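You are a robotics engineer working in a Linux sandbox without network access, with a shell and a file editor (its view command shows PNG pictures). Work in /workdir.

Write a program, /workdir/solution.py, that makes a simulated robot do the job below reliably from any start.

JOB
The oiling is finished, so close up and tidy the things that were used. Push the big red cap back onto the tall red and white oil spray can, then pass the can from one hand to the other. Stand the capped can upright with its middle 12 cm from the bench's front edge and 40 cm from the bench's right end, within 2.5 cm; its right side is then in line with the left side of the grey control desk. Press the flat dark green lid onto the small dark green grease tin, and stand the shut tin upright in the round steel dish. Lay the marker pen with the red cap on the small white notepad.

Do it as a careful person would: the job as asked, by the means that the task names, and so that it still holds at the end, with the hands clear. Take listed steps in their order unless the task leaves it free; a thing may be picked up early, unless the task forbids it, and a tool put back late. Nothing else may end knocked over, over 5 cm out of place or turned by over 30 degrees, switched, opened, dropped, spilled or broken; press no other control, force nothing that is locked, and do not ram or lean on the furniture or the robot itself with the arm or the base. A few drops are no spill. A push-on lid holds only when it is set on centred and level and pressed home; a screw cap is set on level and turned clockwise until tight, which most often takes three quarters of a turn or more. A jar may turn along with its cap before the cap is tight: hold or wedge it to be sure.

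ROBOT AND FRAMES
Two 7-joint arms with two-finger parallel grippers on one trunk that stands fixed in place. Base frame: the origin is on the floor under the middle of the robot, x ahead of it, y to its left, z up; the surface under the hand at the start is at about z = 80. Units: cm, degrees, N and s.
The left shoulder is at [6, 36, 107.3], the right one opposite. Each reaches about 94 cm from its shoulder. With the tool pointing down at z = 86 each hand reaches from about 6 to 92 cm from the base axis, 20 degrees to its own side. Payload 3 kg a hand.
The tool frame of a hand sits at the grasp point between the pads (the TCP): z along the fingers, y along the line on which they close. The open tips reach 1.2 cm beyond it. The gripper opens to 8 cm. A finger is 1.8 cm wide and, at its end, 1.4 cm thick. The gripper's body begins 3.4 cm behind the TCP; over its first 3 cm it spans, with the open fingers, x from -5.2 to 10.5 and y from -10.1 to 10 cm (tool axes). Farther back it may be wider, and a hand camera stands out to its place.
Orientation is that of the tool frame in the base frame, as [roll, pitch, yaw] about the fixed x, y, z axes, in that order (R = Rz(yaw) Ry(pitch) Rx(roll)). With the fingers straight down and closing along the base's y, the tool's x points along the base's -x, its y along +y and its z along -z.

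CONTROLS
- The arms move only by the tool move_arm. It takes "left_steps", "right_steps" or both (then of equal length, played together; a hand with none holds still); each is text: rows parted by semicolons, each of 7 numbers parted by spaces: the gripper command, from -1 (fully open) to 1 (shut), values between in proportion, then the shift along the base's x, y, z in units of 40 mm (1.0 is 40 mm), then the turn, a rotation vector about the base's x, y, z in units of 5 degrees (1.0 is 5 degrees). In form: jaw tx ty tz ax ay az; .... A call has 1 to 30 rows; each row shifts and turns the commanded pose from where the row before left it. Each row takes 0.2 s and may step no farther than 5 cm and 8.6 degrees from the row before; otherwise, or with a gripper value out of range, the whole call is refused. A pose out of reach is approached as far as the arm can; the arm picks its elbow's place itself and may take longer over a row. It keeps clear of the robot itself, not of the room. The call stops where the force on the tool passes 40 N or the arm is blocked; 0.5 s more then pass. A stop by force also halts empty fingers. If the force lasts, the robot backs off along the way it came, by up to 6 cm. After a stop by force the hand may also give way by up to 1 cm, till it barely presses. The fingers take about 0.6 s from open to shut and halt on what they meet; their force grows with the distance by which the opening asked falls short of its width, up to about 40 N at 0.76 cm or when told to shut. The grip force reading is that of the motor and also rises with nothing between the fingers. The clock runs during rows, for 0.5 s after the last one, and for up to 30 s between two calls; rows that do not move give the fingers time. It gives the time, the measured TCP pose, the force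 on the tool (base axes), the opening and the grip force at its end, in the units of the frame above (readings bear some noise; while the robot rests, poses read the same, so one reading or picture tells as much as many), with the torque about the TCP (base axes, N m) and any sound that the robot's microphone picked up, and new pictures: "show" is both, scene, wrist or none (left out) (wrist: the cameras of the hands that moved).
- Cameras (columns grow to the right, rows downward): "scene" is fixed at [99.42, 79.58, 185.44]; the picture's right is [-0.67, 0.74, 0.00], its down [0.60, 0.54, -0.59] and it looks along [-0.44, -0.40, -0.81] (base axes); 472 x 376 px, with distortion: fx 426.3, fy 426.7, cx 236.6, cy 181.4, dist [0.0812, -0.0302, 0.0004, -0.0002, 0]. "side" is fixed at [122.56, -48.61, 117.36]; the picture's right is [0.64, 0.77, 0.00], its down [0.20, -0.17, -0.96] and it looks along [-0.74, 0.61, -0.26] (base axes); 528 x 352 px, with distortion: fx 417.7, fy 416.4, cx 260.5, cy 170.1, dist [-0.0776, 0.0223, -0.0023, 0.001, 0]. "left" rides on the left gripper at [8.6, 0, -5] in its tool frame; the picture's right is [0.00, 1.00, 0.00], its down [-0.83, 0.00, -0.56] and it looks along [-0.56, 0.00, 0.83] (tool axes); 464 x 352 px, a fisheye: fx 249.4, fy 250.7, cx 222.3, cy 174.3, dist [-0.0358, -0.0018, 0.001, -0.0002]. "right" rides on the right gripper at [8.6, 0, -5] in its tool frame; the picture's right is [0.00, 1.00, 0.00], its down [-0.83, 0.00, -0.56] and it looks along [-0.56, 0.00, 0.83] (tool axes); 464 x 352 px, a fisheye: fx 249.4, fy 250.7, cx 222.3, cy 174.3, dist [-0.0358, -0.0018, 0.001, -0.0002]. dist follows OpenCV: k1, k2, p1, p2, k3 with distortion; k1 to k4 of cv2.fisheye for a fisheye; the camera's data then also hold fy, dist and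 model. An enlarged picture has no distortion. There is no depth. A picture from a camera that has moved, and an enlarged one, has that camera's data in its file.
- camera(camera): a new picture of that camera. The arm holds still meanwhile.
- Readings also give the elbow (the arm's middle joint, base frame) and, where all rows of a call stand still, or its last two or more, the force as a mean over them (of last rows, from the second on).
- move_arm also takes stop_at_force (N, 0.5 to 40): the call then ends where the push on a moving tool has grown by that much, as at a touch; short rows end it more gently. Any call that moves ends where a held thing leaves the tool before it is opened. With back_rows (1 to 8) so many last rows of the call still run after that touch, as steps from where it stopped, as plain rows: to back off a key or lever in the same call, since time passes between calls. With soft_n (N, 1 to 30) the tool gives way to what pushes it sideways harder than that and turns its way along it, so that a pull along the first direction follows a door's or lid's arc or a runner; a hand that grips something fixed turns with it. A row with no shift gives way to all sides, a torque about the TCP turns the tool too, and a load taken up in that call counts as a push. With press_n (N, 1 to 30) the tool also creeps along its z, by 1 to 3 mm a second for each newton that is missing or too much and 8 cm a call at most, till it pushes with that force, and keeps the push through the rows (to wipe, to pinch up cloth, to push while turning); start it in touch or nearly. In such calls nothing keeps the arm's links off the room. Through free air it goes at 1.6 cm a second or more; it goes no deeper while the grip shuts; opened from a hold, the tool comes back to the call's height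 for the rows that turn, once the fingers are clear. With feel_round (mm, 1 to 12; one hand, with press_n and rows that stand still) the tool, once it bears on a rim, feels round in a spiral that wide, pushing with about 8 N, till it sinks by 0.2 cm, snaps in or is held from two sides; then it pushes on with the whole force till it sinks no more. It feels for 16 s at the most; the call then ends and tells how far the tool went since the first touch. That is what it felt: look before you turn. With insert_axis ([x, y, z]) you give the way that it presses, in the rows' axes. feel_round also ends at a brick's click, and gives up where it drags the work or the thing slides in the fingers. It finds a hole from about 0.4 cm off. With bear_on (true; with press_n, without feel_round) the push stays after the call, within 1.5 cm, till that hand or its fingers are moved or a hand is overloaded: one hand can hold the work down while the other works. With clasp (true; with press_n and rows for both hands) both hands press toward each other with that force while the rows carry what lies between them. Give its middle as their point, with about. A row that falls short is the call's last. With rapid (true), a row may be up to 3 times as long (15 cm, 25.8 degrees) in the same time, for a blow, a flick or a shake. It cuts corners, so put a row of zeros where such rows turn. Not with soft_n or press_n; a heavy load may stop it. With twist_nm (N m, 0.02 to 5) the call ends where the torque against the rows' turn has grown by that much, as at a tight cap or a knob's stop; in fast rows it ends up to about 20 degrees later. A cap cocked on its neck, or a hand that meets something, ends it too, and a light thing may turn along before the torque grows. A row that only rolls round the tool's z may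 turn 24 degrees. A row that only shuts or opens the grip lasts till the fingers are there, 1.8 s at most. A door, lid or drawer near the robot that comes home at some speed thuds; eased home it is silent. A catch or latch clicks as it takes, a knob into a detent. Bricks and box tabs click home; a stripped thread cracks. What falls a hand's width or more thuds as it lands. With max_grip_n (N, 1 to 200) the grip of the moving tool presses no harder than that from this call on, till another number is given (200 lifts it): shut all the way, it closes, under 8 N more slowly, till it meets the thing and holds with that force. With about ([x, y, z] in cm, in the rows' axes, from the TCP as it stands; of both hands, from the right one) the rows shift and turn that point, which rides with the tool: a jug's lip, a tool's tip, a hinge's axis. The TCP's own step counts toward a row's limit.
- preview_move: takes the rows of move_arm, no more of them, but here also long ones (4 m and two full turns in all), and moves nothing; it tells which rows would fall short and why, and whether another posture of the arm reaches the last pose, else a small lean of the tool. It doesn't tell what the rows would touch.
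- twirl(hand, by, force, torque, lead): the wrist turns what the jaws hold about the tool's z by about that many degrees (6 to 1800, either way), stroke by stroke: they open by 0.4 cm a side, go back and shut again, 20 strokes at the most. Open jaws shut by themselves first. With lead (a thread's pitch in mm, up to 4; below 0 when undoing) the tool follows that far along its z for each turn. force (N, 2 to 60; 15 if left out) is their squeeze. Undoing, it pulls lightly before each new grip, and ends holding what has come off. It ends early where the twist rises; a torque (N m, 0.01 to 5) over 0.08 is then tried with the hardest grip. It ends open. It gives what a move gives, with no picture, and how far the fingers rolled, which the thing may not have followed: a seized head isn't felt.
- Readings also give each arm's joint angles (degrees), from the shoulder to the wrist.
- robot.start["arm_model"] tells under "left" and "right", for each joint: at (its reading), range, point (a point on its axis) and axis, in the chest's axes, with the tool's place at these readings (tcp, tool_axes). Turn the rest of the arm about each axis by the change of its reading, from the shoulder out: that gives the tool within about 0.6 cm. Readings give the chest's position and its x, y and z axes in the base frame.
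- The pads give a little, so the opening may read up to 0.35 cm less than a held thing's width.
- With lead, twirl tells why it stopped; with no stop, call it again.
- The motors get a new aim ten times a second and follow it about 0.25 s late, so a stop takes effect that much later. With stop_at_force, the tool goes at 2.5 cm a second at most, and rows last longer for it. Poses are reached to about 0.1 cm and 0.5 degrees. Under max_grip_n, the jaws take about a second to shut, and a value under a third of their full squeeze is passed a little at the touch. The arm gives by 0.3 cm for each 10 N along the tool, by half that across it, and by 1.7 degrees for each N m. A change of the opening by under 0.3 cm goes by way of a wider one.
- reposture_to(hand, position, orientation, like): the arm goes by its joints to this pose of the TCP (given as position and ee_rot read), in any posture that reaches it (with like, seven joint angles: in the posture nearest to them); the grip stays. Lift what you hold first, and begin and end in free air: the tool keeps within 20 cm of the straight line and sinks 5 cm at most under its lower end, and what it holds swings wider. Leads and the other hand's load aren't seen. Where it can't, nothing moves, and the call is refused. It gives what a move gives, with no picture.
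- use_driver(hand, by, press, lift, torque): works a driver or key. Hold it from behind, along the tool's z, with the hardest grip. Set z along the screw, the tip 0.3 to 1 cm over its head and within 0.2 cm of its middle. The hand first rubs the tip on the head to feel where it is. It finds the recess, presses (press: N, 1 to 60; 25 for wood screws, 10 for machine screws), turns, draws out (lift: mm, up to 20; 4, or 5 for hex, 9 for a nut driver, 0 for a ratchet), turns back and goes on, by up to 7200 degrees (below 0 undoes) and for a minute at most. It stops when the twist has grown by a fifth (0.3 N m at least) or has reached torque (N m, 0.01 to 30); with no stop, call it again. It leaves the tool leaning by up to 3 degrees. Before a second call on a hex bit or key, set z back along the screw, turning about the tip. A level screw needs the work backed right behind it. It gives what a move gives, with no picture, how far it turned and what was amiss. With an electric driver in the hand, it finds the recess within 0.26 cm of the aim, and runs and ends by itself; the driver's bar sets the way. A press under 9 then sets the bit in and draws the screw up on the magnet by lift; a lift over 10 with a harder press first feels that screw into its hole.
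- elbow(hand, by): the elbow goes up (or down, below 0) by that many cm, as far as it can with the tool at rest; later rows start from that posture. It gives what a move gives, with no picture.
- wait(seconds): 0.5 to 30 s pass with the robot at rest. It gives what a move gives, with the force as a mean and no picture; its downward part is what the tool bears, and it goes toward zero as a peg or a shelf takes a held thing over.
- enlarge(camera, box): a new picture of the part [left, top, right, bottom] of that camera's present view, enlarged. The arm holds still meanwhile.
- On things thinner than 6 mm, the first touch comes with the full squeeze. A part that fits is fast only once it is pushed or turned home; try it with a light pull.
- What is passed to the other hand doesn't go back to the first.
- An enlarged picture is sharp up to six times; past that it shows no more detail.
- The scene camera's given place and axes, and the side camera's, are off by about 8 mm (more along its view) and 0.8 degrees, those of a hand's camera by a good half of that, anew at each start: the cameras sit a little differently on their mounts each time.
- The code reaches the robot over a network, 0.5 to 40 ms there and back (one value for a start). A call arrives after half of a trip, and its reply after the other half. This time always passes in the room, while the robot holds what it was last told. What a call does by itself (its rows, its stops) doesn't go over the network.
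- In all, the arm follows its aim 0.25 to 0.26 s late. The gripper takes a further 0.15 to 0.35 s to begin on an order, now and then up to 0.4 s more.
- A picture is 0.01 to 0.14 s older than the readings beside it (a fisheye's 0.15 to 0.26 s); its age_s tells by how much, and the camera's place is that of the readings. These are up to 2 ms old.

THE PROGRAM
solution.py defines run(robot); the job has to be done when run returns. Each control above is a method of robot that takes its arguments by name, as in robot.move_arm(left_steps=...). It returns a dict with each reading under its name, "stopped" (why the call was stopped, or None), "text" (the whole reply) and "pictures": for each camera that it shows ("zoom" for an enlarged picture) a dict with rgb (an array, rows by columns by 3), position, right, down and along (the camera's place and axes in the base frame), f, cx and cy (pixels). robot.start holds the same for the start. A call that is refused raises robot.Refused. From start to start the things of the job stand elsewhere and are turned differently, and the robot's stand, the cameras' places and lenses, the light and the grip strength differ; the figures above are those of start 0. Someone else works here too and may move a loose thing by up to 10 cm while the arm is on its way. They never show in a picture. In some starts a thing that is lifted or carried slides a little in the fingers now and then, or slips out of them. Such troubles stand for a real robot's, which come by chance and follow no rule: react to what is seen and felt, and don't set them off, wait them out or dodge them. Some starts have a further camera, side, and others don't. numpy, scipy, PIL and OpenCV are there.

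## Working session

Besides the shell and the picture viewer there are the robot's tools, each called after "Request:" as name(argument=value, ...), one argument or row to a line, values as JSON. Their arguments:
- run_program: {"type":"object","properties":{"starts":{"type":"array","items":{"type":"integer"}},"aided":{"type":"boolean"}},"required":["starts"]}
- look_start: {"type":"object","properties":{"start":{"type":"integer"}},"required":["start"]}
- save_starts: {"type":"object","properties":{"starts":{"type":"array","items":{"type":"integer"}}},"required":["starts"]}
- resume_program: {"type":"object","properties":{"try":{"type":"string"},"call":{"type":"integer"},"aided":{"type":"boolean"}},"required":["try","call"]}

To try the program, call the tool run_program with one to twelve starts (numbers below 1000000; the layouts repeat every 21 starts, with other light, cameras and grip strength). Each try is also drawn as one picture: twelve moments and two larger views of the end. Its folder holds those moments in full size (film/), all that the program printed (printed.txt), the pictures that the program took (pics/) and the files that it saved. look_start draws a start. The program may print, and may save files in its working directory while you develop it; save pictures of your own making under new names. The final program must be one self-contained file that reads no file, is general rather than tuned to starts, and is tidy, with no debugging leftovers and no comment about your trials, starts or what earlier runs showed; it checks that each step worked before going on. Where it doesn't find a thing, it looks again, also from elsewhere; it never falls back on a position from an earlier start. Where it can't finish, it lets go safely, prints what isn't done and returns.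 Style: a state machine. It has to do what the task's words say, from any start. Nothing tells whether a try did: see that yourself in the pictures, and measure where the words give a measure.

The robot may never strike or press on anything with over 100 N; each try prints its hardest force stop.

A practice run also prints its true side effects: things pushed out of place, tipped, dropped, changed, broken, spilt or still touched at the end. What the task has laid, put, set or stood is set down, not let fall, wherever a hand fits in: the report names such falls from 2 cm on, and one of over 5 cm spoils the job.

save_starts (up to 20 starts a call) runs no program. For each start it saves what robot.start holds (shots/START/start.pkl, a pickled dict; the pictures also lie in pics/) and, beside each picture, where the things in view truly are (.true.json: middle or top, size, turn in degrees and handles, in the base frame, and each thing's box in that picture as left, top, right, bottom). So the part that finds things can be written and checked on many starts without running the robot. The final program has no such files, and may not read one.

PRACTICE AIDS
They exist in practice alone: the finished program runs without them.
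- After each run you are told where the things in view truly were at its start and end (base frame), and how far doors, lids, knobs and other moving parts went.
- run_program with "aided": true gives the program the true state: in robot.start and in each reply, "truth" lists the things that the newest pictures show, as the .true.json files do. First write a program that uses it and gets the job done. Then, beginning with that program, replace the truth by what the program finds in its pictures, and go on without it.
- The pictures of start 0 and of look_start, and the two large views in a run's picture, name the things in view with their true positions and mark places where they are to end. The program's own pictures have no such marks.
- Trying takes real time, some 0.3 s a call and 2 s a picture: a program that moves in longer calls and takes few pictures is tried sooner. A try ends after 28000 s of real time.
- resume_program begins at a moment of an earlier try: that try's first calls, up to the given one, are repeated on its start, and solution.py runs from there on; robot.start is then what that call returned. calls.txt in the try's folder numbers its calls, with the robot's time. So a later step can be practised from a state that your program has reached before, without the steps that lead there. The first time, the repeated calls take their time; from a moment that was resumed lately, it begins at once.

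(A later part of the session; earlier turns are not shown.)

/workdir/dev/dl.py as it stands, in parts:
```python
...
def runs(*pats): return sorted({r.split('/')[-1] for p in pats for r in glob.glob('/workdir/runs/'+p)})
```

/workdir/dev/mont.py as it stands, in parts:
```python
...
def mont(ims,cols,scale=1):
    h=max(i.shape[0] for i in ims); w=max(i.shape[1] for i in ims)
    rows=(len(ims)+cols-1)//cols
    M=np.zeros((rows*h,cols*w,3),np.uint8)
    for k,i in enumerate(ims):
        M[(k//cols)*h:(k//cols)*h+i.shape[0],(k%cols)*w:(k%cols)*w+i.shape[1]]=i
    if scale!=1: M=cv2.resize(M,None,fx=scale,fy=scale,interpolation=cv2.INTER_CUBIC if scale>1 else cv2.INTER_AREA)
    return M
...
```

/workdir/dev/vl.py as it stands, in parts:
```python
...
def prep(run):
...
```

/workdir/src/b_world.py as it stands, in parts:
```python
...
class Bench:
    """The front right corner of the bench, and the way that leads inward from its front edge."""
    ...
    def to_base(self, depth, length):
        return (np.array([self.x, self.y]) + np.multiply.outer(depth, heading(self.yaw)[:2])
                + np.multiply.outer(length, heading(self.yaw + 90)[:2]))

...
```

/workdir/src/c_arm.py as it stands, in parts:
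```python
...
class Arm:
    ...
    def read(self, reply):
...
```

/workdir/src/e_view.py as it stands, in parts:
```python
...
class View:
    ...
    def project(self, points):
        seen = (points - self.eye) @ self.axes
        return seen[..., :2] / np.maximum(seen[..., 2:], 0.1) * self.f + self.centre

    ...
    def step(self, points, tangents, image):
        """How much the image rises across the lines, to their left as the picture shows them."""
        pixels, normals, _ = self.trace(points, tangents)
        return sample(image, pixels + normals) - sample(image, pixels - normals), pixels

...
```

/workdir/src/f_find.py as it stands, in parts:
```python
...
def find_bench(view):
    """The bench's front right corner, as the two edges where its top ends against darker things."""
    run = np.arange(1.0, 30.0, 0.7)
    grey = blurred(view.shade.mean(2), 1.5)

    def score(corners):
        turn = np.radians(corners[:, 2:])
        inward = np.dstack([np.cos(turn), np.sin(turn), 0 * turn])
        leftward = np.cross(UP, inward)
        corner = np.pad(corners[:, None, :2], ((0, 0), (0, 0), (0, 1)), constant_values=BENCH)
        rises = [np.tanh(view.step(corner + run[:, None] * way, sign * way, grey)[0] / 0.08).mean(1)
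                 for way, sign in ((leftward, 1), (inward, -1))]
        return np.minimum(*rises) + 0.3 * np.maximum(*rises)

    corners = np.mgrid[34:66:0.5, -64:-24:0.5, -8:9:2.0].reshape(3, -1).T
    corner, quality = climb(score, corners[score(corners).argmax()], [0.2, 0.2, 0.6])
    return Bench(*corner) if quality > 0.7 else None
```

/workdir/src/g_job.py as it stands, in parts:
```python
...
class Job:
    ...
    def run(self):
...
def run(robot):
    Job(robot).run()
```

```bash
cd /workdir && cat src/g_job.py dev/hook_aided.py
```

```text
# ------------------------------------------------------------------ the job

NAMES = ("can", "cap", "tin", "lid", "pen", "pad", "dish")
MOST_SETBACKS = 12


class Job:
    """A state machine: each state is a method that returns the next one."""

    def __init__(self, robot):
        self.robot = robot
        self.left, self.right = self.arms = Arm(robot, "left"), Arm(robot, "right")
        self.bench = None
        self.things = {}
        self.passed = False
        self.room_made = set()

    def run(self):
        state, setbacks = self.survey, 0
        while state:
            try:
                state = state()
            except (Setback, self.robot.Refused) as trouble:
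                print(f"{state.__name__}: {trouble}")
                setbacks += 1
                state = self.recover if setbacks <= MOST_SETBACKS else None

    # ---- what is known

    def solids(self, *without):
        return [thing.solid() for name, thing in self.things.items() if name not in without] + self.bench.equipment()

    def target(self, name):
        """The thing as it is to end."""
        thing = self.things[name]
        if name == "can":
            return Thing("capped can", *self.bench.to_base(*CAN_PLACE))
        base = self.things[BASE_OF[name]]
        return thing.at(base.xy, yaw=base.yaw, floor=base.floor + SEAT_OF[name])

    def is_placed(self, name):
        thing = self.things[name]
        return thing.gap(self.target(name).xy) < {"can": 1.5, "tin": 2.5, "pen": 2.5}[name]

    def plan(self, name, thing=None, solids=None):
        """The transfer that takes the thing to its target."""
        solids = solids or self.solids
        arms = {"cap": [self.left], "can": [self.right]}.get(name, self.arms)
        steepest = {"lid": 0, "cap": 8, "tin": 16}.get(name, 26)
        return plan_transfer(arms, thing or self.things[name], self.target(name), solids(name),
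                             solids(name, BASE_OF.get(name)), steepest)

    # ---- states

    def survey(self):
        self.look_round()
        return self.decide

    def decide(self):
        if self.things["can"].kind == "can" or not self.passed:
            for name in ("tin", "lid", "pen"):
                if name not in self.room_made:
                    return self.make_room
        if self.things["can"].kind == "can":
            return self.cap_can
        if not self.passed:
            return self.pass_can
        if not self.is_placed("can"):
            return self.stand_can
        if self.things["tin"].kind == "tin":
            return self.shut_tin
        if not self.is_placed("tin"):
            return self.stow_tin
        if not self.is_placed("pen"):
            return self.lay_pen
        return self.review

    def make_room(self):
        """Moves aside what the can, once it stands in its place, would hem in."""
        for name in ("tin", "lid", "pen"):
            if name not in self.room_made:
                rating = self.prospect(name, self.things[name])
                if rating < GOOD_RATING:
                    self.shift(name, rating + 0.3)
                self.room_made.add(name)
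        return self.decide

    def cap_can(self):
        arm = self.pick("cap", lambda: self.plan("cap"))
        place = self.bring(arm, "cap", 4.0)
        arm.move(raised(place, 3.0))
        arm.feel(-3.0 * UP, 4.0)
        if not self.press(arm, place, (10, 20, 30)):
            raise Setback("the cap did not snap onto the can")
        del self.things["cap"]
        self.things["can"] = can = self.things["can"].at(arm.position, kind="capped can")
        arm.load = Load("can", can, arm.pose, arm.width)
        arm.move(raised(arm.pose, 2.0))
        return self.pass_can

    def pass_can(self):
        left, right = self.arms
        target = self.target("can")
        if not left.load:
            self.pick("can", lambda: plan_transfer([left], self.things["can"], target, self.solids("can"), None, 0))
        _, grip = plan_side_grip(right, target.xy, self.solids("can"))
        lift, back = 3.0, np.r_[heading(grip[3]), 0, 0]
        self.travel(left, np.array([*target.xy, left.load.pose[2] + lift, grip[3], left.pose[4]]))
        right.opening = 8.0
        self.travel(right, raised(grip + 14 * back, lift + 3))
        self.note("offer", right)
        right.move(raised(grip + 6 * back, lift))
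        right.feel(-6 * back[:3], 5.0)
        self.close(right, "can", target, grip)
        self.let_go(left, 8.0)
        self.passed = True
        left.move(raised(left.pose, 5.0))
        self.park(left)
        return self.stand_can

    def stand_can(self):
        arm, target = self.right, self.target("can")
        if not arm.load:
            self.pick("can", lambda: self.plan("can"))
            self.set_down(arm, self.bring(arm, "can", 2.0), target)
            return self.decide
        grip = arm.load.pose
        if not arm.feel((grip[2] - 1.0 - arm.position[2]) * UP, 3.0):
            raise Setback("the can did not meet the bench")
        self.let_go(arm, 8.0)
        self.things["can"] = target
        away = raised(grip, 0.5) + 7 * np.r_[heading(grip[3]), 0, 0]
        arm.move(away, pace=1.5)
        self.note("stood", arm)
        arm.move(raised(away + 8 * np.r_[heading(grip[3]), 0, 0], 14))
        return self.decide

    def shut_tin(self):
        arm = self.pick("lid", lambda: self.plan("lid"))
        place = self.bring(arm, "lid", 7.0)
        place = self.align_lid(arm, place)
        arm.feel((place[2] - 0.3 - arm.position[2]) * UP, 3.0, pace=0.1)
        if not self.press(arm, place, (6, 12, 22)):
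            raise Setback("the lid did not snap onto the tin")
        del self.things["lid"]
        self.things["tin"] = replace(self.things["tin"], kind="shut tin")
        self.let_go(arm, 7.0)
        arm.move(raised(arm.pose, 5.0))
        return self.decide

    def stow_tin(self):
        arm = self.pick("tin", lambda: self.plan("tin"))
        self.set_down(arm, self.bring(arm, "tin", 6.0), self.target("tin"))
        return self.decide

    def lay_pen(self):
        arm = self.pick("pen", lambda: self.plan("pen"))
        self.set_down(arm, self.bring(arm, "pen", 7.0), self.target("pen"))
        return self.decide

    def review(self):
        self.look_round()
        for arm in self.arms:
            self.park(arm)
        return None

    def recover(self):
        return None

    # ---- making room

    def prospect(self, name, thing):
        """How well the thing could be handled there, once the can stands in its place."""
        can = self.target("can")

        def solids(*without):
            return self.solids("can", "cap", *without) + [can.solid()]

        rating = min(self.plan(name, thing, solids).rating,
                     plan_side_grip(self.right, can.xy, [thing.solid()])[0],
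                     can.solid().distance(thing.footprint()).min() - 1.0)
        if name == "tin":
            lid = Thing("lid", thing.x, thing.y, floor=BENCH + SEAT_OF["lid"])
            rating = min(rating, plan_transfer(self.arms, lid, lid, solids("tin", "lid"), None, 0).rating)
        return rating

    def free_spots(self, name):
        """The thing at places where it is well apart from all else, the handiest first."""
        thing, can = self.things[name], self.target("can")
        solids = self.solids(name) + [can.solid()]
        spots = [thing.at(self.bench.to_base(depth, length), yaw=self.bench.yaw + yaw, floor=BENCH)
                 for depth in np.arange(5.0, 25.0, 3.0) for length in np.arange(8.0, 98.0, 3.0)
                 for yaw in ((0, 90) if thing.lying else (0,))]
        spots = [spot for spot in spots if self.bench.to_bench(spot.footprint())[0].min() > 2.5
                 and min(solid.distance(spot.footprint()).min() for solid in solids) > 3.0]
        return sorted(spots, key=lambda spot: spot.gap(thing.xy) + 4 * max(0.0, 18 - spot.gap(can.xy)))

    def shift(self, name, least):
        """Takes the thing to a free spot, if there is one that is rated over the least."""
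        def plan(spot):
            return plan_transfer(self.arms, self.things[name], spot, self.solids(name), None, 26)

        best = None
        for spot in self.free_spots(name)[:60]:
            rating = self.prospect(name, spot)
            if rating > least and plan(spot).rating > max(LEAST_RATING, plan(self.things[name]).rating - 0.5):
                best, least = spot, rating
                if rating > GOOD_RATING + 0.3:
                    break
        if best:
            arm = self.pick(name, lambda: plan(best))
            place = plan_place(arm, best, self.solids(name))
            self.travel(arm, raised(place, 2.0))
            self.set_down(arm, place, best)

    # ---- handling

    def travel(self, arm, goal):
        other = self.left if arm is self.right else self.right
        if not other.load:
            self.park(other)
        route = plan_route(arm, goal, self.solids(arm.load and arm.load.name))
        arm.move(*route)

    def park(self, arm):
        if np.linalg.norm(arm.position - arm.home[:3]) > 3:
            arm.move(*plan_route(arm, arm.home, self.solids()))

    def pick(self, name, plan):
        """Goes over the thing, finds it anew and grips it; returns the arm that holds it."""
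        for _ in range(4):
            transfer, before = plan(), self.things[name]
            if transfer.rating < LEAST_RATING:
                raise Setback(f"no hand gets at the {name}")
            arm, grip = transfer.arm, transfer.pick
            over = max(before.height - before.size.grip, 0.0) + 2.4
            arm.opening = opening_for(before)
            self.travel(arm, raised(grip, over + 3.5))
            thing = self.look_again(arm, name)
            turned = wrapped(thing.yaw - before.yaw, 180) if thing.lying else 0.0
            if thing.gap(before.xy) < 1.2 and abs(turned) < 12:
                break
        else:
            raise Setback(f"the {name} does not keep still")
        grip = np.array([*thing.xy, grip[2], grip[3] + turned, grip[4]])
        arm.move(raised(grip, over))
        if arm.feel(-over * UP, 5.0) and arm.position[2] > grip[2] + 0.5:
            raise Setback(f"the hand met something on its way to the {name}")
        arm.settle(grip, 0.15)
        self.close(arm, name, thing, arm.pose)
        return arm

    def close(self, arm, name, thing, pose):
        arm.set_opening(0.0)
        if abs(arm.width - 2 * thing.size.radius) > 0.5:
            raise Setback(f"the fingers missed the {name}")
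        arm.load = Load(name, thing, pose, arm.width)

    def bring(self, arm, name, height):
        """Carries the thing to that height over its target; returns the pose that puts it there."""
        for _ in range(4):
            target = self.target(name)
            place = plan_place(arm, target, self.solids(name, BASE_OF.get(name)))
            self.travel(arm, raised(place, height))
            if name in BASE_OF:
                self.look_again(arm, BASE_OF[name])
            if self.target(name).gap(target.xy) < 1.2:
                place[:2] += self.target(name).xy - target.xy
                return place
        raise Setback(f"the place for the {name} does not keep still")

    def press(self, arm, place, forces):
        """Presses down ever harder; tells whether the thing snapped home."""
        for force in forces:
            reply = arm.rest(8, press_n=force, insert_axis=[0, 0, -1])
            if "snap" in str(reply.get("heard")):
                return True
        return False

    def set_down(self, arm, place, target):
        name, thing = arm.load.name, arm.load.thing
        arm.move(raised(place, 2.0))
        if not arm.feel(-3.0 * UP, 3.0):
            raise Setback(f"the {name} met nothing to rest on")
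        yaw = thing.yaw + arm.pose[3] - arm.load.pose[3]
        self.let_go(arm, opening_for(thing) - (thing.size.radius < 3))
        self.things[name] = target.at(arm.position, yaw=yaw)
        arm.move(raised(arm.pose, thing.height - thing.size.grip + 5.0), pace=2.0)

    def let_go(self, arm, opening):
        arm.load = None
        arm.set_opening(opening)


BASE_OF = {"cap": "can", "lid": "tin", "tin": "dish", "pen": "pad"}
SEAT_OF = {"cap": 13.05, "lid": 4.35, "tin": DISH_FLOOR, "pen": PAD_THICKNESS}


def run(robot):
    Job(robot).run()


# ======================= development only =======================
import pickle
TN={'penetrating oil can':'can','lid':'cap','grease tin':'tin','grease tin lid':'lid','marker pen':'pen','pad of test records':'pad','steel parts dish':'dish','front of the bench':'bench'}
LOG=[]; TRUTH={}; CALLS=[]
class Spy:
    def __init__(s,r): s.r=r; s.start=r.start; s.Refused=r.Refused; s.last=r.start; s.n=0; s.note(r.start); s.tag=''
    def note(s,rep):
        s.seen={TN[t['name']]:t for t in rep.get('truth') or [] if t['name'] in TN}; TRUTH.update(s.seen)
    def move_arm(s,**k):
        rep=s.r.move_arm(**k); s.last=rep; s.n+=1
        h='left' if 'left_steps' in k else 'right'
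        opt={a:b for a,b in k.items() if 'steps' not in a}
        CALLS.append('%d t%.1f %s n%d %s -> %s %s w%.2f F%s T%s j%s %s %s'%(s.n,rep['t'],h,k[h+'_steps'].count(';')+1,opt,rep[h+'_position'],rep[h+'_ee_rot'],rep[h+'_gripper_width'],rep.get(h+'_mean force',rep[h+'_wrist_force']),rep[h+'_wrist_torque'],np.round(rep[h+'_joint angles']).astype(int).tolist(),rep['stopped'] or '',{a:b for a,b in rep.items() if a not in s.start and 'mean' not in a and a not in('truth','stops so far') and 'joints allow' not in a} or ''))
        return rep
    def enlarge(s,**k):
        rep=s.r.enlarge(**k); s.note(rep); s.n+=1
        p=dict(rep['pictures']['zoom']); p['rgb']=cv2.imencode('.png',p['rgb'])[1]
        LOG.append(dict(n=s.n,tag=s.tag,cam=k['camera'],box=k['box'],pic=p,truth=s.seen,last={a:b for a,b in s.last.items() if a not in('pictures','truth','text')}))
        CALLS.append('%d pic %s %s'%(s.n,k['camera'],s.tag))
        return rep
    def camera(s,**k):
        rep=s.r.camera(**k); s.note(rep); s.n+=1; CALLS.append('%d cam %s'%(s.n,k['camera'])); return rep
def dump():
    pickle.dump(LOG,open('log.pkl','wb')); open('trace.txt','w').write('\n'.join(CALLS))
class AidedJob(Job):
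    def snap(s,arm,tag,box=(100,10,345,235)):
        s.robot.tag=tag; s.robot.enlarge(camera=arm.side,box=list(box))
        for n,t in s.robot.seen.items():
            if n=='bench': s.bench=Bench(t['top'][0]-14.2,t['top'][1]-80,0); continue
            if any(a.load and a.load.name==n for a in s.arms): continue
            c=t['centre']
            if n=='cap' and c[2]>90: s.things.pop(n,None); continue
            if n=='lid' and c[2]>84: s.things.pop(n,None); continue
            old=s.things.get(n)
            new=Thing(old.kind if old else n,c[0],c[1],t['yaw'],n in('pen','pad'),old.floor if old else BENCH)
            if old and old.gap(c)>0.7: print('MOVED',n,old.xy.round(1),c,'at',tag,'call',s.robot.n)
            if t['tilt']>5 and n!='pen': print('TILT',n,t['tilt'],tag)
            s.things[n]=new
    def recover(s):
        for a in s.arms: a.rest(3)
        s.robot.camera(camera='scene')
        for a in s.arms: s.robot.camera(camera=a.side)
        print({n:(t['centre'],t['tilt']) for n,t in TRUTH.items() if n in('can','cap','tin','lid','pen')})
        return None
    def note(s,tag,arm):
        s.snap(arm,tag)
    def look_round(s):
        first=s.bench is None
        if first:
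            s.right.move(np.array([59,-38,114,0,20.])); s.snap(s.right,'bench')
        for arm,ls in ((s.right,(14,38)),(s.left,(56,82))):
            if first and arm is s.right: s.things['x']=Thing('can',70,20)
            if not first: ls=ls[1:] if arm is s.right else ls[:1]
            for l in ls:
                arm.opening=8.0
                p=plan_look(arm,np.r_[s.bench.to_base(16,l),BENCH],42,s.solids())
                s.travel(arm,p); s.snap(arm,'survey'); s.things.pop('x',None)
                if first and l in(14,82):
                    p=np.r_[s.bench.to_base(4,l+(12 if l>50 else 0)),BENCH+22,0,40]
                    s.travel(arm,p); s.snap(arm,'fing',(90,200,355,351))
    def look_again(s,arm,name):
        s.snap(arm,('again ' if not arm.load else 'base ')+name)
        if name not in s.robot.seen: print('not seen',name)
        return s.things[name]
    def align_lid(s,arm,place):
        arm.move(raised(place,1.8))
        for dz in (0.4,0.4,0):
            s.snap(arm,'align',(120,130,330,340))
            d=np.array(TRUTH['tin']['centre'][:2])-TRUTH['lid']['centre'][:2]
            arm.play([np.r_[0.8*d,-dz,0,0,0]])
        return place
def run(robot):
    try:
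        j=AidedJob(Spy(robot)); j.run()
    finally: dump()
```

```bash
cd /workdir && cat dev/dl.py dev/vl.py dev/evalfind.py dev/offl.py dev/mont.py dev/m2.py build.sh; ls runs; ls runs/009_start1 runs/009_start1/pics | head -80
```

```text
import pickle,cv2,glob,numpy as np,sys
sys.path.insert(0,'/workdir/dev')
from mont import mont
from scipy.spatial.transform import Rotation
np.set_printoptions(precision=2,suppress=True,linewidth=200)
def load(run):
    L=pickle.load(open(f'/workdir/runs/{run}/log.pkl','rb'))
    for e in L:
        e['pic']['rgb']=cv2.imdecode(e['pic']['rgb'],1); e['run']=run
        e['tcp']=np.array(e['last'][e['cam']+'_position']); e['R']=Rotation.from_euler('xyz',e['last'][e['cam']+'_ee_rot'],degrees=True).as_matrix()
    return L
def runs(*pats): return sorted({r.split('/')[-1] for p in pats for r in glob.glob('/workdir/runs/'+p)})
import sys,types,time; sys.path.insert(0,'/workdir/dev')
from dl import *
exec(''.join(open(f).read() for f in sorted(glob.glob('/workdir/src/[a-f]*.py'))))
def mkview(e,shift):
    return View(e['pic'],types.SimpleNamespace(position=e['tcp'],axes=e['R'],camera_shift=shift))
def prep(run):
    L=load(run); sh={}
    for e in L:
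        if e['tag']=='fing' :
            r=find_camera_shift(mkview(e,np.zeros(3)),e['last'][e['cam']+'_gripper_width']); sh[e['cam']]=r[0] if isinstance(r,tuple) else r; e['con']=r
    b=[e['truth']['bench']['top'] for e in L if 'bench' in e['truth']][0]; b=Bench(b[0]-14.2,b[1]-80,0)
    for e in L: e['view']=mkview(e,sh[e['cam']]); e['bench']=b
    return L
import sys; sys.path.insert(0,'/workdir/dev')
from cstat import *
R=[]; T0={}
for r in runs(*sys.argv[1:]):
    L=prep(r); T={}
    for e in L[:8]:
        for n,t in e['truth'].items(): T.setdefault(n,t)
    for e in L:
        T.update(e['truth']); v=e['view']; b=e['bench']
        if e['tag']=='bench':
            t0=time.time(); f=find_bench(v); print(r,'bench',f and np.array([f.x-b.x,f.y-b.y,f.yaw]),'%.1fs'%(time.time()-t0))
        if not e['tag'].split()[0] in('survey','again','base','bench'): continue
        held={'base can':'cap','base tin':'lid','base dish':'tin','base pad':'pen'}.get(e['tag'])
        if held and held in e['truth']:
            th=truth_thing(held,T); th=replace(th,kind={'tin':'shut tin'}.get(held,held),floor=T[held]['foot_top_z'][0]); fp=th.footprint(); c=fp.mean(0); fp=c+(fp-c)+unit(fp-c)*.3
            v.hide(np.vstack([fp+(th.floor-BENCH-.2)*UP,fp+(th.floor-BENCH+th.height)*UP]))
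        v.read_colours(b)
        for n in ('can','cap','tin','lid','pen','pad','dish'):
            if n==held or n not in T: continue
            th=truth_thing(n,T)
            if n=='tin' and e['n']>60 and e['tag'] in('again tin','base dish','again pen','base pad','survey'): th=replace(th,kind='shut tin')
            if n=='can' and e['n']>56: th=replace(th,kind='capped can')
            if th.floor>82 or (n=='cap' and e['n']>45) or (n=='lid' and e['tag'] in('again tin','base dish','again pen','base pad')): continue
            t0=time.time(); F=sightings(v,th,b); T0.setdefault(th.kind,[]).append(time.time()-t0)
            seen=edge_match(v,th,np.array([[th.x,th.y,th.yaw]]),.8)[2][0]
            good=[f for f in F if f[0].gap(th.xy)<1.2]; bad=[f for f in F if f[0].gap(th.xy)>=1.2 and f[2]>.5]
            g=max(good,key=lambda f:f[1]) if good else None; w=max(bad,key=lambda f:f[1]) if bad else None
            err=None
            if g:
                d=np.r_[g[0].xy-th.xy,0]; fw=unit(np.r_[v.tool[:2,0],0]); err=[d@fw,d@v.tool[:,1],wrapped(g[0].yaw-th.yaw,180) if th.lying else 0]
            R.append(dict(run=r,n=e['n'],tag=e['tag'],kind=th.kind,seen=seen,q=g[1] if g else 0,err=err,fq=w[1] if w else 0,fs=w[2] if w else 0,fat=w and np.array(b.to_bench(w[0].xy)),fd=w and w[0].gap(th.xy),target=e['tag'].endswith(n)))
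pickle.dump(R,open('/workdir/dev/R.pkl','wb'))
for k in T0:
    for nm,sel in (('survey',lambda r:r['tag'] in('survey','bench') and r['seen']>.8),('target',lambda r:r['target'])):
        A=[r for r in R if r['kind']==k and sel(r)]
        if not A: continue
        E=np.array([r['err'] for r in A if r['err']])
        print('%-10s %s n%d'%(k,nm,len(A)),'q',np.percentile([r['q'] for r in A],[0,10,50]),'seen %.2f'%min(r['seen'] for r in A),'err',E.mean(0),'sd',E.std(0),'max',abs(E).max(0))
    A=sorted([r for r in R if r['kind']==k],key=lambda r:-r['fq'])[:3]
    print('      false',[(r['run'][4:],r['n'],round(r['fq'],2),round(r['fs'],2),r['fat'].round().tolist(),round(r['fd'],1)) for r in A if r['fq']],'%.2fs'%np.mean(T0[k]))
import sys,pickle,time,types
src=''.join(open(f'/workdir/src/{f}.py').read() for f in ('a_head','b_world','c_arm','d_plan'))
exec(src)
np.set_printoptions(precision=1,suppress=True,linewidth=200)
L=pickle.load(open('/workdir/dev/layouts.pkl','rb'))
def setup(s):
    robot=types.SimpleNamespace(start=pickle.load(open(f'/workdir/shots/{s}/start.pkl','rb')))
    l=L[s]; b=Bench(*l['bench'][:2],0); l.setdefault('cap',(b.x+21,b.y+80,0))
    T={n:Thing(n,*l[n],lying=n in('pen','pad')) for n in l if n!='bench'}
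    return Arm(robot,'left'),Arm(robot,'right'),b,T
if __name__=='__main__':
  for s in range(21):
    le,ri,b,T=setup(s); t0=time.time()
    sol=lambda T,*ex:[t.solid() for n,t in T.items() if n not in ex]+b.equipment()
    f=lambda p:'%4.1f %s %4.0f/%4.0f p%3.0f'%(p.rating,p.arm.side[0],p.pick[3],p.place[3],p.pick[4])
    out=[]
    out.append('cap '+f(plan_transfer([le],T['cap'],T['cap'].at(T['can'].xy,floor=93),sol(T,'cap'),sol(T,'cap','can'),8)))
    out.append('lid0 '+f(plan_transfer([le,ri],T['lid'],T['lid'],sol(T,'lid'))))
    del T['cap']; T['can']=Thing('capped can',*b.to_base(*CAN_PLACE))
    out.append('lid '+f(plan_transfer([le,ri],T['lid'],T['lid'],sol(T,'lid'))))
    out.append('on '+f(plan_transfer([le,ri],T['lid'].at(T['tin'].xy,floor=84.3),T['lid'].at(T['tin'].xy,floor=84.3),sol(T,'lid','tin'),steepest=0)))
    del T['lid']
    out.append('tin '+f(plan_transfer([le,ri],T['tin'],T['tin'].at(T['dish'].xy,floor=81.4),sol(T,'tin'),sol(T,'tin','dish'),26)))
    del T['tin']
    out.append('pen '+f(plan_transfer([le,ri],T['pen'],T['pen'].at(T['pad'].xy,floor=80.8,yaw=T['pad'].yaw),sol(T,'pen'),sol(T,'pen','pad'),26)))
    print('%2d'%s,' | '.join(out),'%.1f'%(time.time()-t0))
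import pickle,sys,numpy as np,cv2
def mont(ims,cols,scale=1):
    h=max(i.shape[0] for i in ims); w=max(i.shape[1] for i in ims)
    rows=(len(ims)+cols-1)//cols
    M=np.zeros((rows*h,cols*w,3),np.uint8)
    for k,i in enumerate(ims):
        M[(k//cols)*h:(k//cols)*h+i.shape[0],(k%cols)*w:(k%cols)*w+i.shape[1]]=i
    if scale!=1: M=cv2.resize(M,None,fx=scale,fy=scale,interpolation=cv2.INTER_CUBIC if scale>1 else cv2.INTER_AREA)
    return M
if __name__=='__main__':
    ims=[]
    for s in sys.argv[2:]:
        st=pickle.load(open(f'shots/{s}/start.pkl','rb'))
        for c in ['scene','side','left','right']:
            if c in st['pictures']:
                im=st['pictures'][c]['rgb'][...,::-1].copy()
                cv2.putText(im,f'{s} {c}',(5,15),0,0.5,(0,255,255),1)
                ims.append(im)
    cv2.imwrite(sys.argv[1],mont(ims,4))
import sys,cv2,glob,os
sys.path.insert(0,'dev')
from mont import mont
out=sys.argv[1]; cols=int(sys.argv[2]); scale=float(sys.argv[3])
ims=[]
for f in sys.argv[4:]:
    im=cv2.imread(f); cv2.putText(im,os.path.basename(f)[:-4],(5,15),0,0.5,(0,255,255),1); ims.append(im)
cv2.imwrite(out,mont(ims,cols,scale))
#!/bin/bash
cd /workdir; cat src/*.py $1 > solution.py; python3 -c "import ast;ast.parse(open('solution.py').read())"
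003_start0
004_start0
005_start0
005_start105
005_start21
005_start42
005_start63
005_start84
006_start1
006_start11
006_start12
006_start8
007_start0
007_start29
007_start3
007_start5
007_start8
007_start9
008_start0
009_start1
009_start10
009_start2
009_start3
009_start4
009_start5
009_start6
009_start7
009_start8
009_start9
runs/009_start1:
calls.txt
film
film.png
log.pkl
pics
printed.txt
solution.py
trace.txt

runs/009_start1/pics:
000_left.json
000_left.png
000_right.json
000_right.png
000_scene.json
000_scene.png
000_side.json
000_side.png
002_zoom.json
002_zoom.png
006_zoom.json
006_zoom.png
008_zoom.json
008_zoom.png
011_zoom.json
011_zoom.png
015_zoom.json
015_zoom.png
017_zoom.json
017_zoom.png
020_zoom.json
020_zoom.png
025_zoom.json
025_zoom.png
038_zoom.json
038_zoom.png
045_zoom.json
045_zoom.png
057_zoom.json
057_zoom.png
070_zoom.json
070_zoom.png
074_zoom.json
074_zoom.png
082_zoom.json
082_zoom.png
084_zoom.json
084_zoom.png
086_zoom.json
086_zoom.png
088_zoom.json
088_zoom.png
100_zoom.json
100_zoom.png
107_zoom.json
107_zoom.png
114_zoom.json
114_zoom.png
116_zoom.json
116_zoom.png
119_scene.json
119_scene.png
120_left.json
120_left.png
121_right.json
121_right.png
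```

View /workdir/start0/pics/000_scene.png

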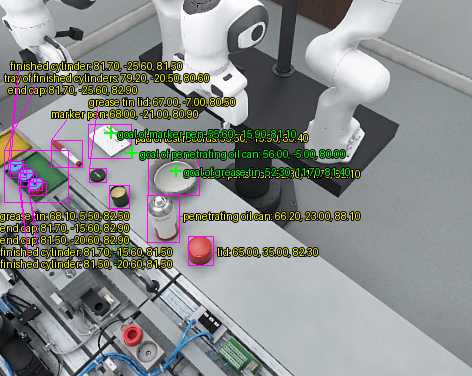

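```bash
cd /workdir && cat dev/cstat.py && cat > dev/t1.py <<'E'
import sys; sys.path.insert(0,'/workdir/dev')
from vl import *
ims=[]
for r in runs('009_*'):
    L=prep(r)
    for e in L:
        if e['tag']=='bench':
            v=e['view']; b=e['bench']; im=e['pic']['rgb'][...,::-1].copy()
            for p in v.project(np.c_[b.to_base(np.array([0,0,30.,0]),np.array([0,30,0,15.])),np.full(4,80.)]): cv2.circle(im,tuple(p.astype(int)),4,(0,0,255),1)
            ims.append(im); print(r,im.shape,v.f,b)
cv2.imwrite('dev/a.png',mont(ims,4,0.7))
E
python3 dev/t1.py
```

```text
import sys; sys.path.insert(0,'/workdir/dev')
from vl import *
def truth_thing(n,T):
    t=T[n]; c=t['centre']; kind=n
    if n=='can' and 'cap' in T and T['cap']['centre'][2]>90 and np.hypot(*(np.array(T['cap']['centre'])-c)[:2])<.5 and T['cap']['centre'][2]-c[2]<7.5: kind='capped can'
    if n=='tin' and 'lid' in T and np.hypot(*(np.array(T['lid']['centre'])-c)[:2])<.5 and T['lid']['centre'][2]-c[2]<2.5: kind='shut tin'
    return Thing(kind,c[0],c[1],t['yaw'],n in('pen','pad'),round(t['foot_top_z'][0],1))
if __name__=='__main__':
  S={}; G={}
  for r in runs('009_*'):
    for e in prep(r):
        if e['tag'] not in('survey','again cap','again lid','again tin','again pen','base tin'): continue
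        v=e['view']; v.read_colours(e['bench'])
        F=np.dstack(v.features)
        for n in e['truth']:
            if n=='bench' or (n in('cap','lid') and e['truth'][n]['centre'][2]>83): continue
            th=truth_thing(n,e['truth']); sp=np.array([[th.x,th.y,th.yaw]])
            if th.floor>82: continue
            P,T,W=outline(th,sp,v.eye)
            if v.shows(v.project(P)).mean()<.98: continue
            for k,(c,p,w) in enumerate(patches(th,sp,v.eye)):
                if (w>.25).any(): S.setdefault((th.kind,k,c),[]).append(np.median(sample(F,v.project(p))[w>.25],0))
            G.setdefault(th.kind,[]).append((v,th))
  for k in sorted(S):
    a=np.array(S[k]); print(k,len(a),*[np.percentile(a[:,i],[3,50,97]) for i in range(4)])
  for kind in ('dish','can','cap','tin','lid','shut tin','capped can'):
    lk=LOOKS[kind]
    for i,ring in enumerate(lk.rings):
        def sc(X):
            out=[]
            for z,rr in X:
                LOOKS[kind]=Looks(((z,rr,ring[2]),)); s=0
                for v,th in G[kind][:25]:
                    P,T,W=outline(th,np.array([[th.x,th.y,0]]),v.eye); u,n,l=v.trace(P,T); a,b=v.edge(u,n,.7); s+=(a**.25*W).sum()/max(W.sum(),1)
                out.append(s/len(G[kind][:25]))
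            return np.array(out)
        print(kind,ring,climb(sc,ring[:2],[.3,.15],4))
    LOOKS[kind]=lk
009_start1 (464, 464, 3) 346.2 Bench(x=54.0, y=-50.0, yaw=0)
009_start10 (464, 464, 3) 346.2 Bench(x=49.0, y=-40.0, yaw=0)
009_start2 (464, 464, 3) 346.2 Bench(x=49.0, y=-40.0, yaw=0)
009_start3 (464, 464, 3) 346.2 Bench(x=44.0, y=-50.0, yaw=0)
009_start4 (464, 464, 3) 346.2 Bench(x=44.0, y=-50.0, yaw=0)
009_start5 (464, 464, 3) 346.2 Bench(x=49.0, y=-45.0, yaw=0)
009_start6 (464, 464, 3) 346.2 Bench(x=44.0, y=-40.0, yaw=0)
009_start7 (464, 464, 3) 346.2 Bench(x=49.0, y=-45.0, yaw=0)
009_start8 (464, 464, 3) 346.2 Bench(x=44.0, y=-45.0, yaw=0)
009_start9 (464, 464, 3) 346.2 Bench(x=49.0, y=-45.0, yaw=0)
```

View /workdir/dev/a.png

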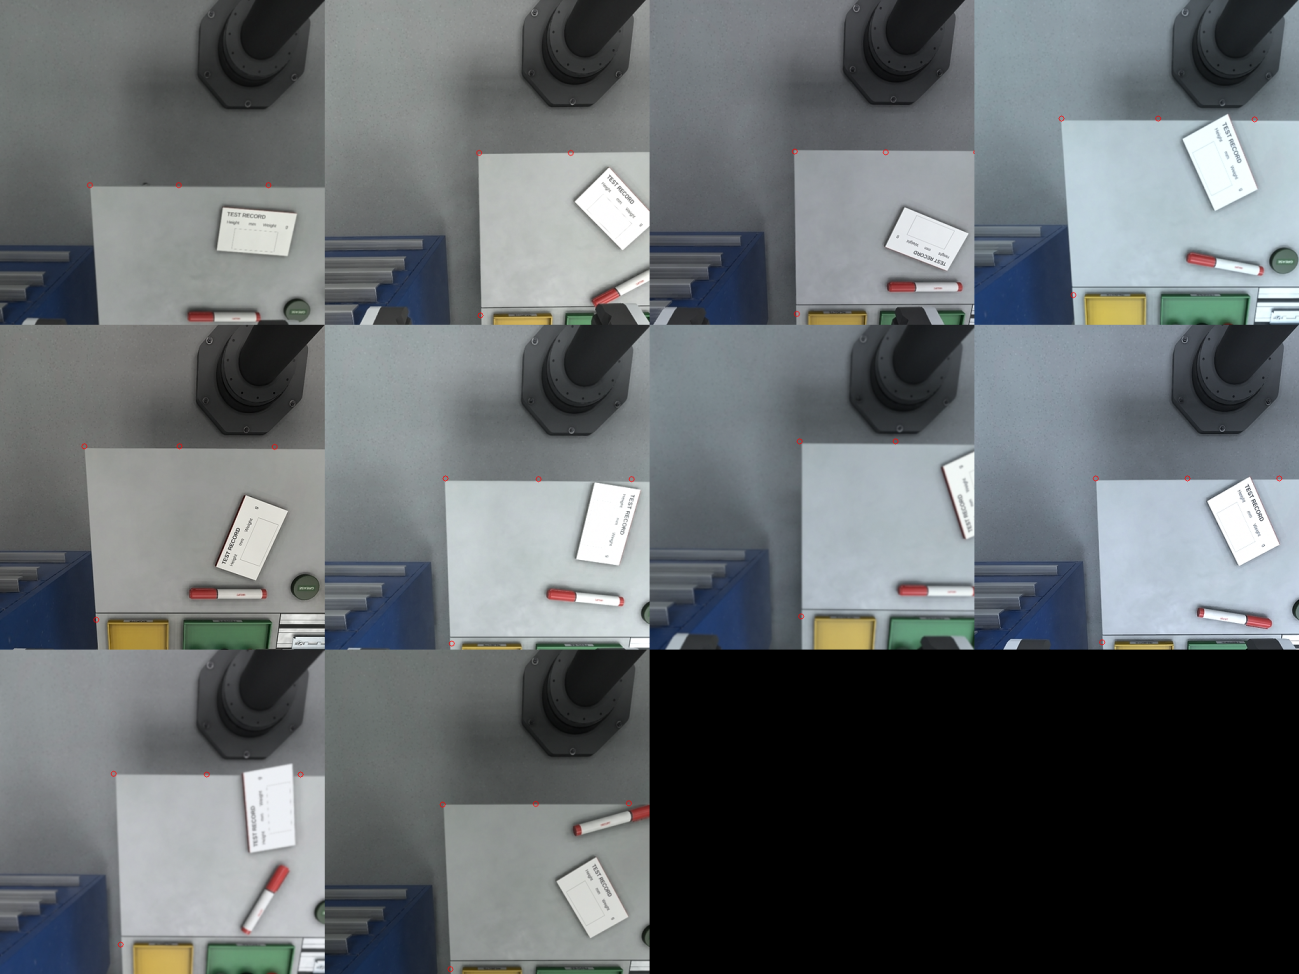

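```bash
cd /workdir && python3 - <<'E'
s=open('src/f_find.py').read()
s=s.replace("run = np.arange(1.0, 30.0, 0.7)","run = np.arange(1.0, 27.0, 1.4)")
s=s.replace("((leftward, 1), (inward, -1))]","((leftward, -1), (inward, 1))]")
s=s.replace("np.tanh(view.step(corner + run[:, None] * way, sign * way, grey)[0] / 0.08).mean(1)","np.tanh(view.step(corner + run[:, None] * way, sign * way, grey)[0] / 0.1).mean(1)")
s=s.replace("np.mgrid[34:66:0.5, -64:-24:0.5, -8:9:2.0]","np.mgrid[34:66:0.5, -64:-24:0.5, -6:7:2.0]")
s=s.replace("    return Bench(*corner) if quality > 0.7 else None","    print(quality)\n    return Bench(*corner) if quality > 0.2 else None")
open('src/f_find.py','w').write(s)
E
cat > dev/t1.py <<'E'
import sys; sys.path.insert(0,'/workdir/dev')
from vl import *
ims=[]
for r in runs('009_*'):
    L=prep(r)
    for e in L:
        v=e['view']; b=e['bench']
        if e['tag']=='bench':
            t0=time.time(); f=find_bench(v); print(r,'bench',f and np.array([f.x-b.x,f.y-b.y,f.yaw]),'%.1fs'%(time.time()-t0))
        if e['tag']=='align' and r in('009_start8','009_start5','009_start4','009_start9'):
            ims.append(e['pic']['rgb'][...,::-1].copy()); print(r,e['tcp'],e['truth']['lid']['centre'],e['truth']['tin']['centre'],v.f,e['pic']['rgb'].shape)
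cv2.imwrite('dev/a.png',mont(ims,3,0.9))
E
python3 dev/t1.py
```

```text
1.2299543619155884
009_start1 bench [ 0.12 -0.1  -0.15] 0.4s
1.2493505477905273
009_start10 bench [ 0.11 -0.23  0.64] 0.6s
1.2493596076965332
009_start2 bench [-0.29 -0.12 -0.07] 0.4s
1.1781203746795654
009_start3 bench [ 0.28 -0.19  0.49] 0.4s
1.2255825996398926
009_start4 bench [0.26 0.   0.07] 0.4s
009_start4 [69.07 -5.19 87.68] [69.1, -5.2, 86.8] [69.1, -5.2, 82.5] 417.0 (464, 464, 3)
009_start4 [69.1  -5.24 87.18] [69.1, -5.2, 86.3] [69.1, -5.2, 82.5] 417.0 (464, 464, 3)
009_start4 [69.12 -5.22 86.76] [69.1, -5.2, 85.9] [69.1, -5.2, 82.5] 417.0 (464, 464, 3)
1.1980183124542236
009_start5 bench [ 0.22 -0.22 -0.19] 0.4s
009_start5 [75.7   2.5  87.37] [75.8, 2.5, 86.5] [75.8, 2.5, 82.5] 417.0 (464, 464, 3)
009_start5 [75.69  2.5  87.  ] [75.8, 2.5, 86.1] [75.8, 2.5, 82.5] 417.0 (464, 464, 3)
009_start5 [75.58  2.45 86.55] [75.7, 2.5, 85.7] [75.8, 2.5, 82.5] 417.0 (464, 464, 3)
1.2449684143066406
009_start6 bench [ 0.22  0.28 -0.34] 0.4s
1.1874165534973145
009_start7 bench [ 0.24 -0.06  0.49] 0.4s
0.9479633569717407
009_start8 bench [0.02 0.24 0.3 ] 0.5s
009_start8 [68.84  2.74 87.37] [68.8, 2.8, 86.5] [68.8, 2.7, 82.5] 417.0 (464, 464, 3)
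009_start8 [68.75  2.71 87.02] [68.7, 2.7, 86.1] [68.8, 2.7, 82.5] 417.0 (464, 464, 3)
009_start8 [68.81  2.61 86.62] [68.7, 2.6, 85.7] [68.8, 2.7, 82.5] 417.0 (464, 464, 3)
1.2469415664672852
009_start9 bench [-0.02  0.09 -0.07] 0.7s
009_start9 [75.8   4.84 87.69] [75.7, 4.8, 86.8] [75.9, 4.6, 82.5] 417.0 (464, 464, 3)
009_start9 [75.93  4.63 87.24] [75.8, 4.6, 86.3] [75.9, 4.6, 82.5] 417.0 (464, 464, 3)
009_start9 [76.03  4.7  86.78] [75.9, 4.7, 85.9] [75.9, 4.6, 82.5] 417.0 (464, 464, 3)
```

View /workdir/dev/a.png

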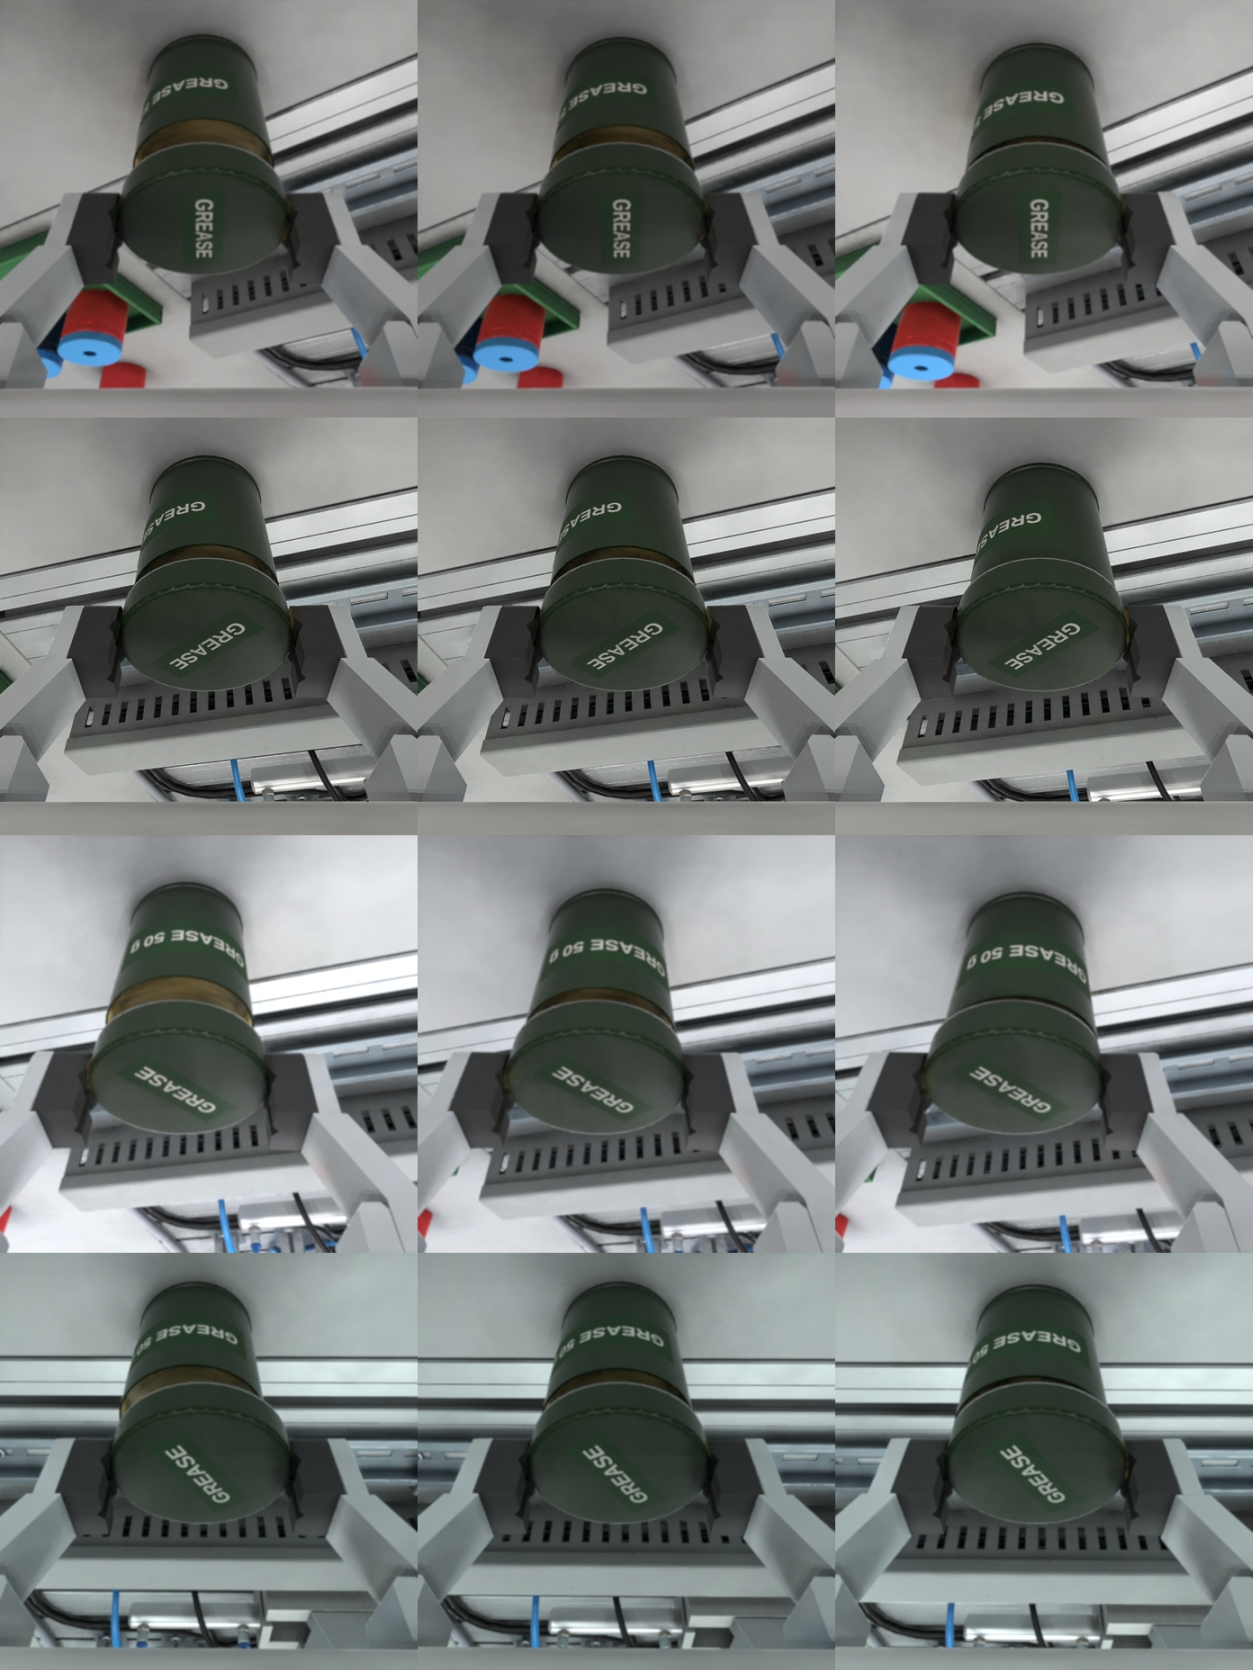

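```bash
cd /workdir && sed -i '/    print(quality)/d; s/if quality > 0.2 else None/if quality > 0.7 else None/' src/f_find.py; grep -l feel_round runs/*/solution.py; for r in runs/005_start0 runs/006_start1 runs/007_start0 runs/007_start3; do echo == $r; head -c 2500 $r/printed.txt; done
```

```text
runs/005_start0/solution.py
runs/005_start105/solution.py
runs/005_start21/solution.py
runs/005_start42/solution.py
runs/005_start63/solution.py
runs/005_start84/solution.py
== runs/005_start0
CASE 0.4 90 0
fine 4 [-0.06  0.06  0.1 ] [-0. -0.  0.]
EXTRA {'stopped in row 9 (right hand)': "the force on the tool changed by as much as was asked; the commanded pose now lies on the row's line, as far along as the tool got"}
STOP stopped in row 9 (right hand): the force on the tool changed by as much as was asked; the 
touch [66.92 -7.02 81.22] [0.8, -0.2, 0.3]
fine 4 [-0.04 -0.03 -0.03] [-0. -0.  0.]
grip right 1 4.58 39.4 [0.0, -0.3, 0.3] 16.4
[68.22  5.47 88.98] ([68.3, 5.5, 88.1], 0) ([68.1, 5.5, 82.5], 0)
fine 3 [ 0.03 -0.01  0.03] [-0. -0.  0.]
([68.1, 5.9, 85.9], 0) ([68.1, 5.5, 82.5], 0)
EXTRA {'stopped in row 6 (right hand)': "the force on the tool changed by as much as was asked; the commanded pose now lies on the row's line, as far along as the tool got"}
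STOP stopped in row 6 (right hand): the force on the tool changed by as much as was asked; the 
touch [68.04  5.85 86.32] [0.2, 0.7, 0.1]
([68.1, 5.9, 85.5], 0) ([68.1, 5.5, 82.5], 0)
p10 [68.11  5.9  86.3 ] [-1.7, -1.5, 9.6]
pressed [68.21  5.99 86.28] [-2.4, -1.3, 21.8] [-0.21, 0.09, -0.01] 28.3
([68.2, 6.0, 85.4], 0) ([68.2, 5.5, 82.5], 0)
[67.94, 5.91, 87.87] [-1.1, 1.3, 0.4]
END ([67.9, 5.9, 87.0], 1) ([68.1, 5.5, 82.5], 0)
== runs/006_start1
EXTRA {'right hand out of reach, approached as far as the arm can': 'row 7 (row 7: the arm is stretched; short by 0.9 cm and 6.0 degrees)'}
short right 0 34 [ 72.22895208 -15.         107.04533636] [ 70.09 -14.19 107.86]
EXTRA {'left hand out of reach, approached as far as the arm can': 'row 7 (row 7: the arm is stretched; short by 0.4 cm and 2.0 degrees)'}
short left 0 34 [ 72.22895208  25.         107.04533636] [ 70.62  25.6  107.54]
== runs/007_start0
CASE 0.1 270
[-0.02 -0.03  0.  ] ([68.0, 5.4, 85.8], 0) ([68.1, 5.5, 82.5], 0)
touch [ 0.02 -0.03 -0.35] [0.3, -0.6, 1.1]
pressed 6 [ 0.05  0.02 -0.35] [-0.69, -0.58, 5.46] [0.13, 0.05, -0.03]
pressed 12 [ 0.12  0.08 -0.36] [-1.96, -1.1, 11.48] [0.19, 0.07, 0.03]
HEARD snap
pressed 22 [ 0.17  0.1  -1.03] [-4.34, -1.67, 17.86] [-0.06, 0.11, -0.01]
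([68.2, 5.5, 84.8], 0) ([68.2, 5.5, 82.5], 0)
== runs/007_start3
CASE 0.06 180
[ 0.05 -0.03 -0.02] ([70.8, 0.6, 85.7], 1) ([70.8, 0.7, 82.5], 0)
touch [ 0.03 -0.03 -0.24] [0.5, -1.3, 0.8]
pressed 6 [ 0.01 -0.01 -0.8 ] [0.04, -0.21, 3.35] [0.0, 0.03, 0.01]
HEARD snap
pressed 12 [ 0.04 -0.01 -0.92] [-1.93, -1.37, 10.44] [-0.08, 0.01, -0.01]
pressed 22 [ 0.11  0.03 -1.04] [-4.73, -2.76, 20.07] [-0.05, 0.03, 0.02]
([70.8, 0.7, 84.8], 0) ([70.8, 0.7, 82.5], 0)
```

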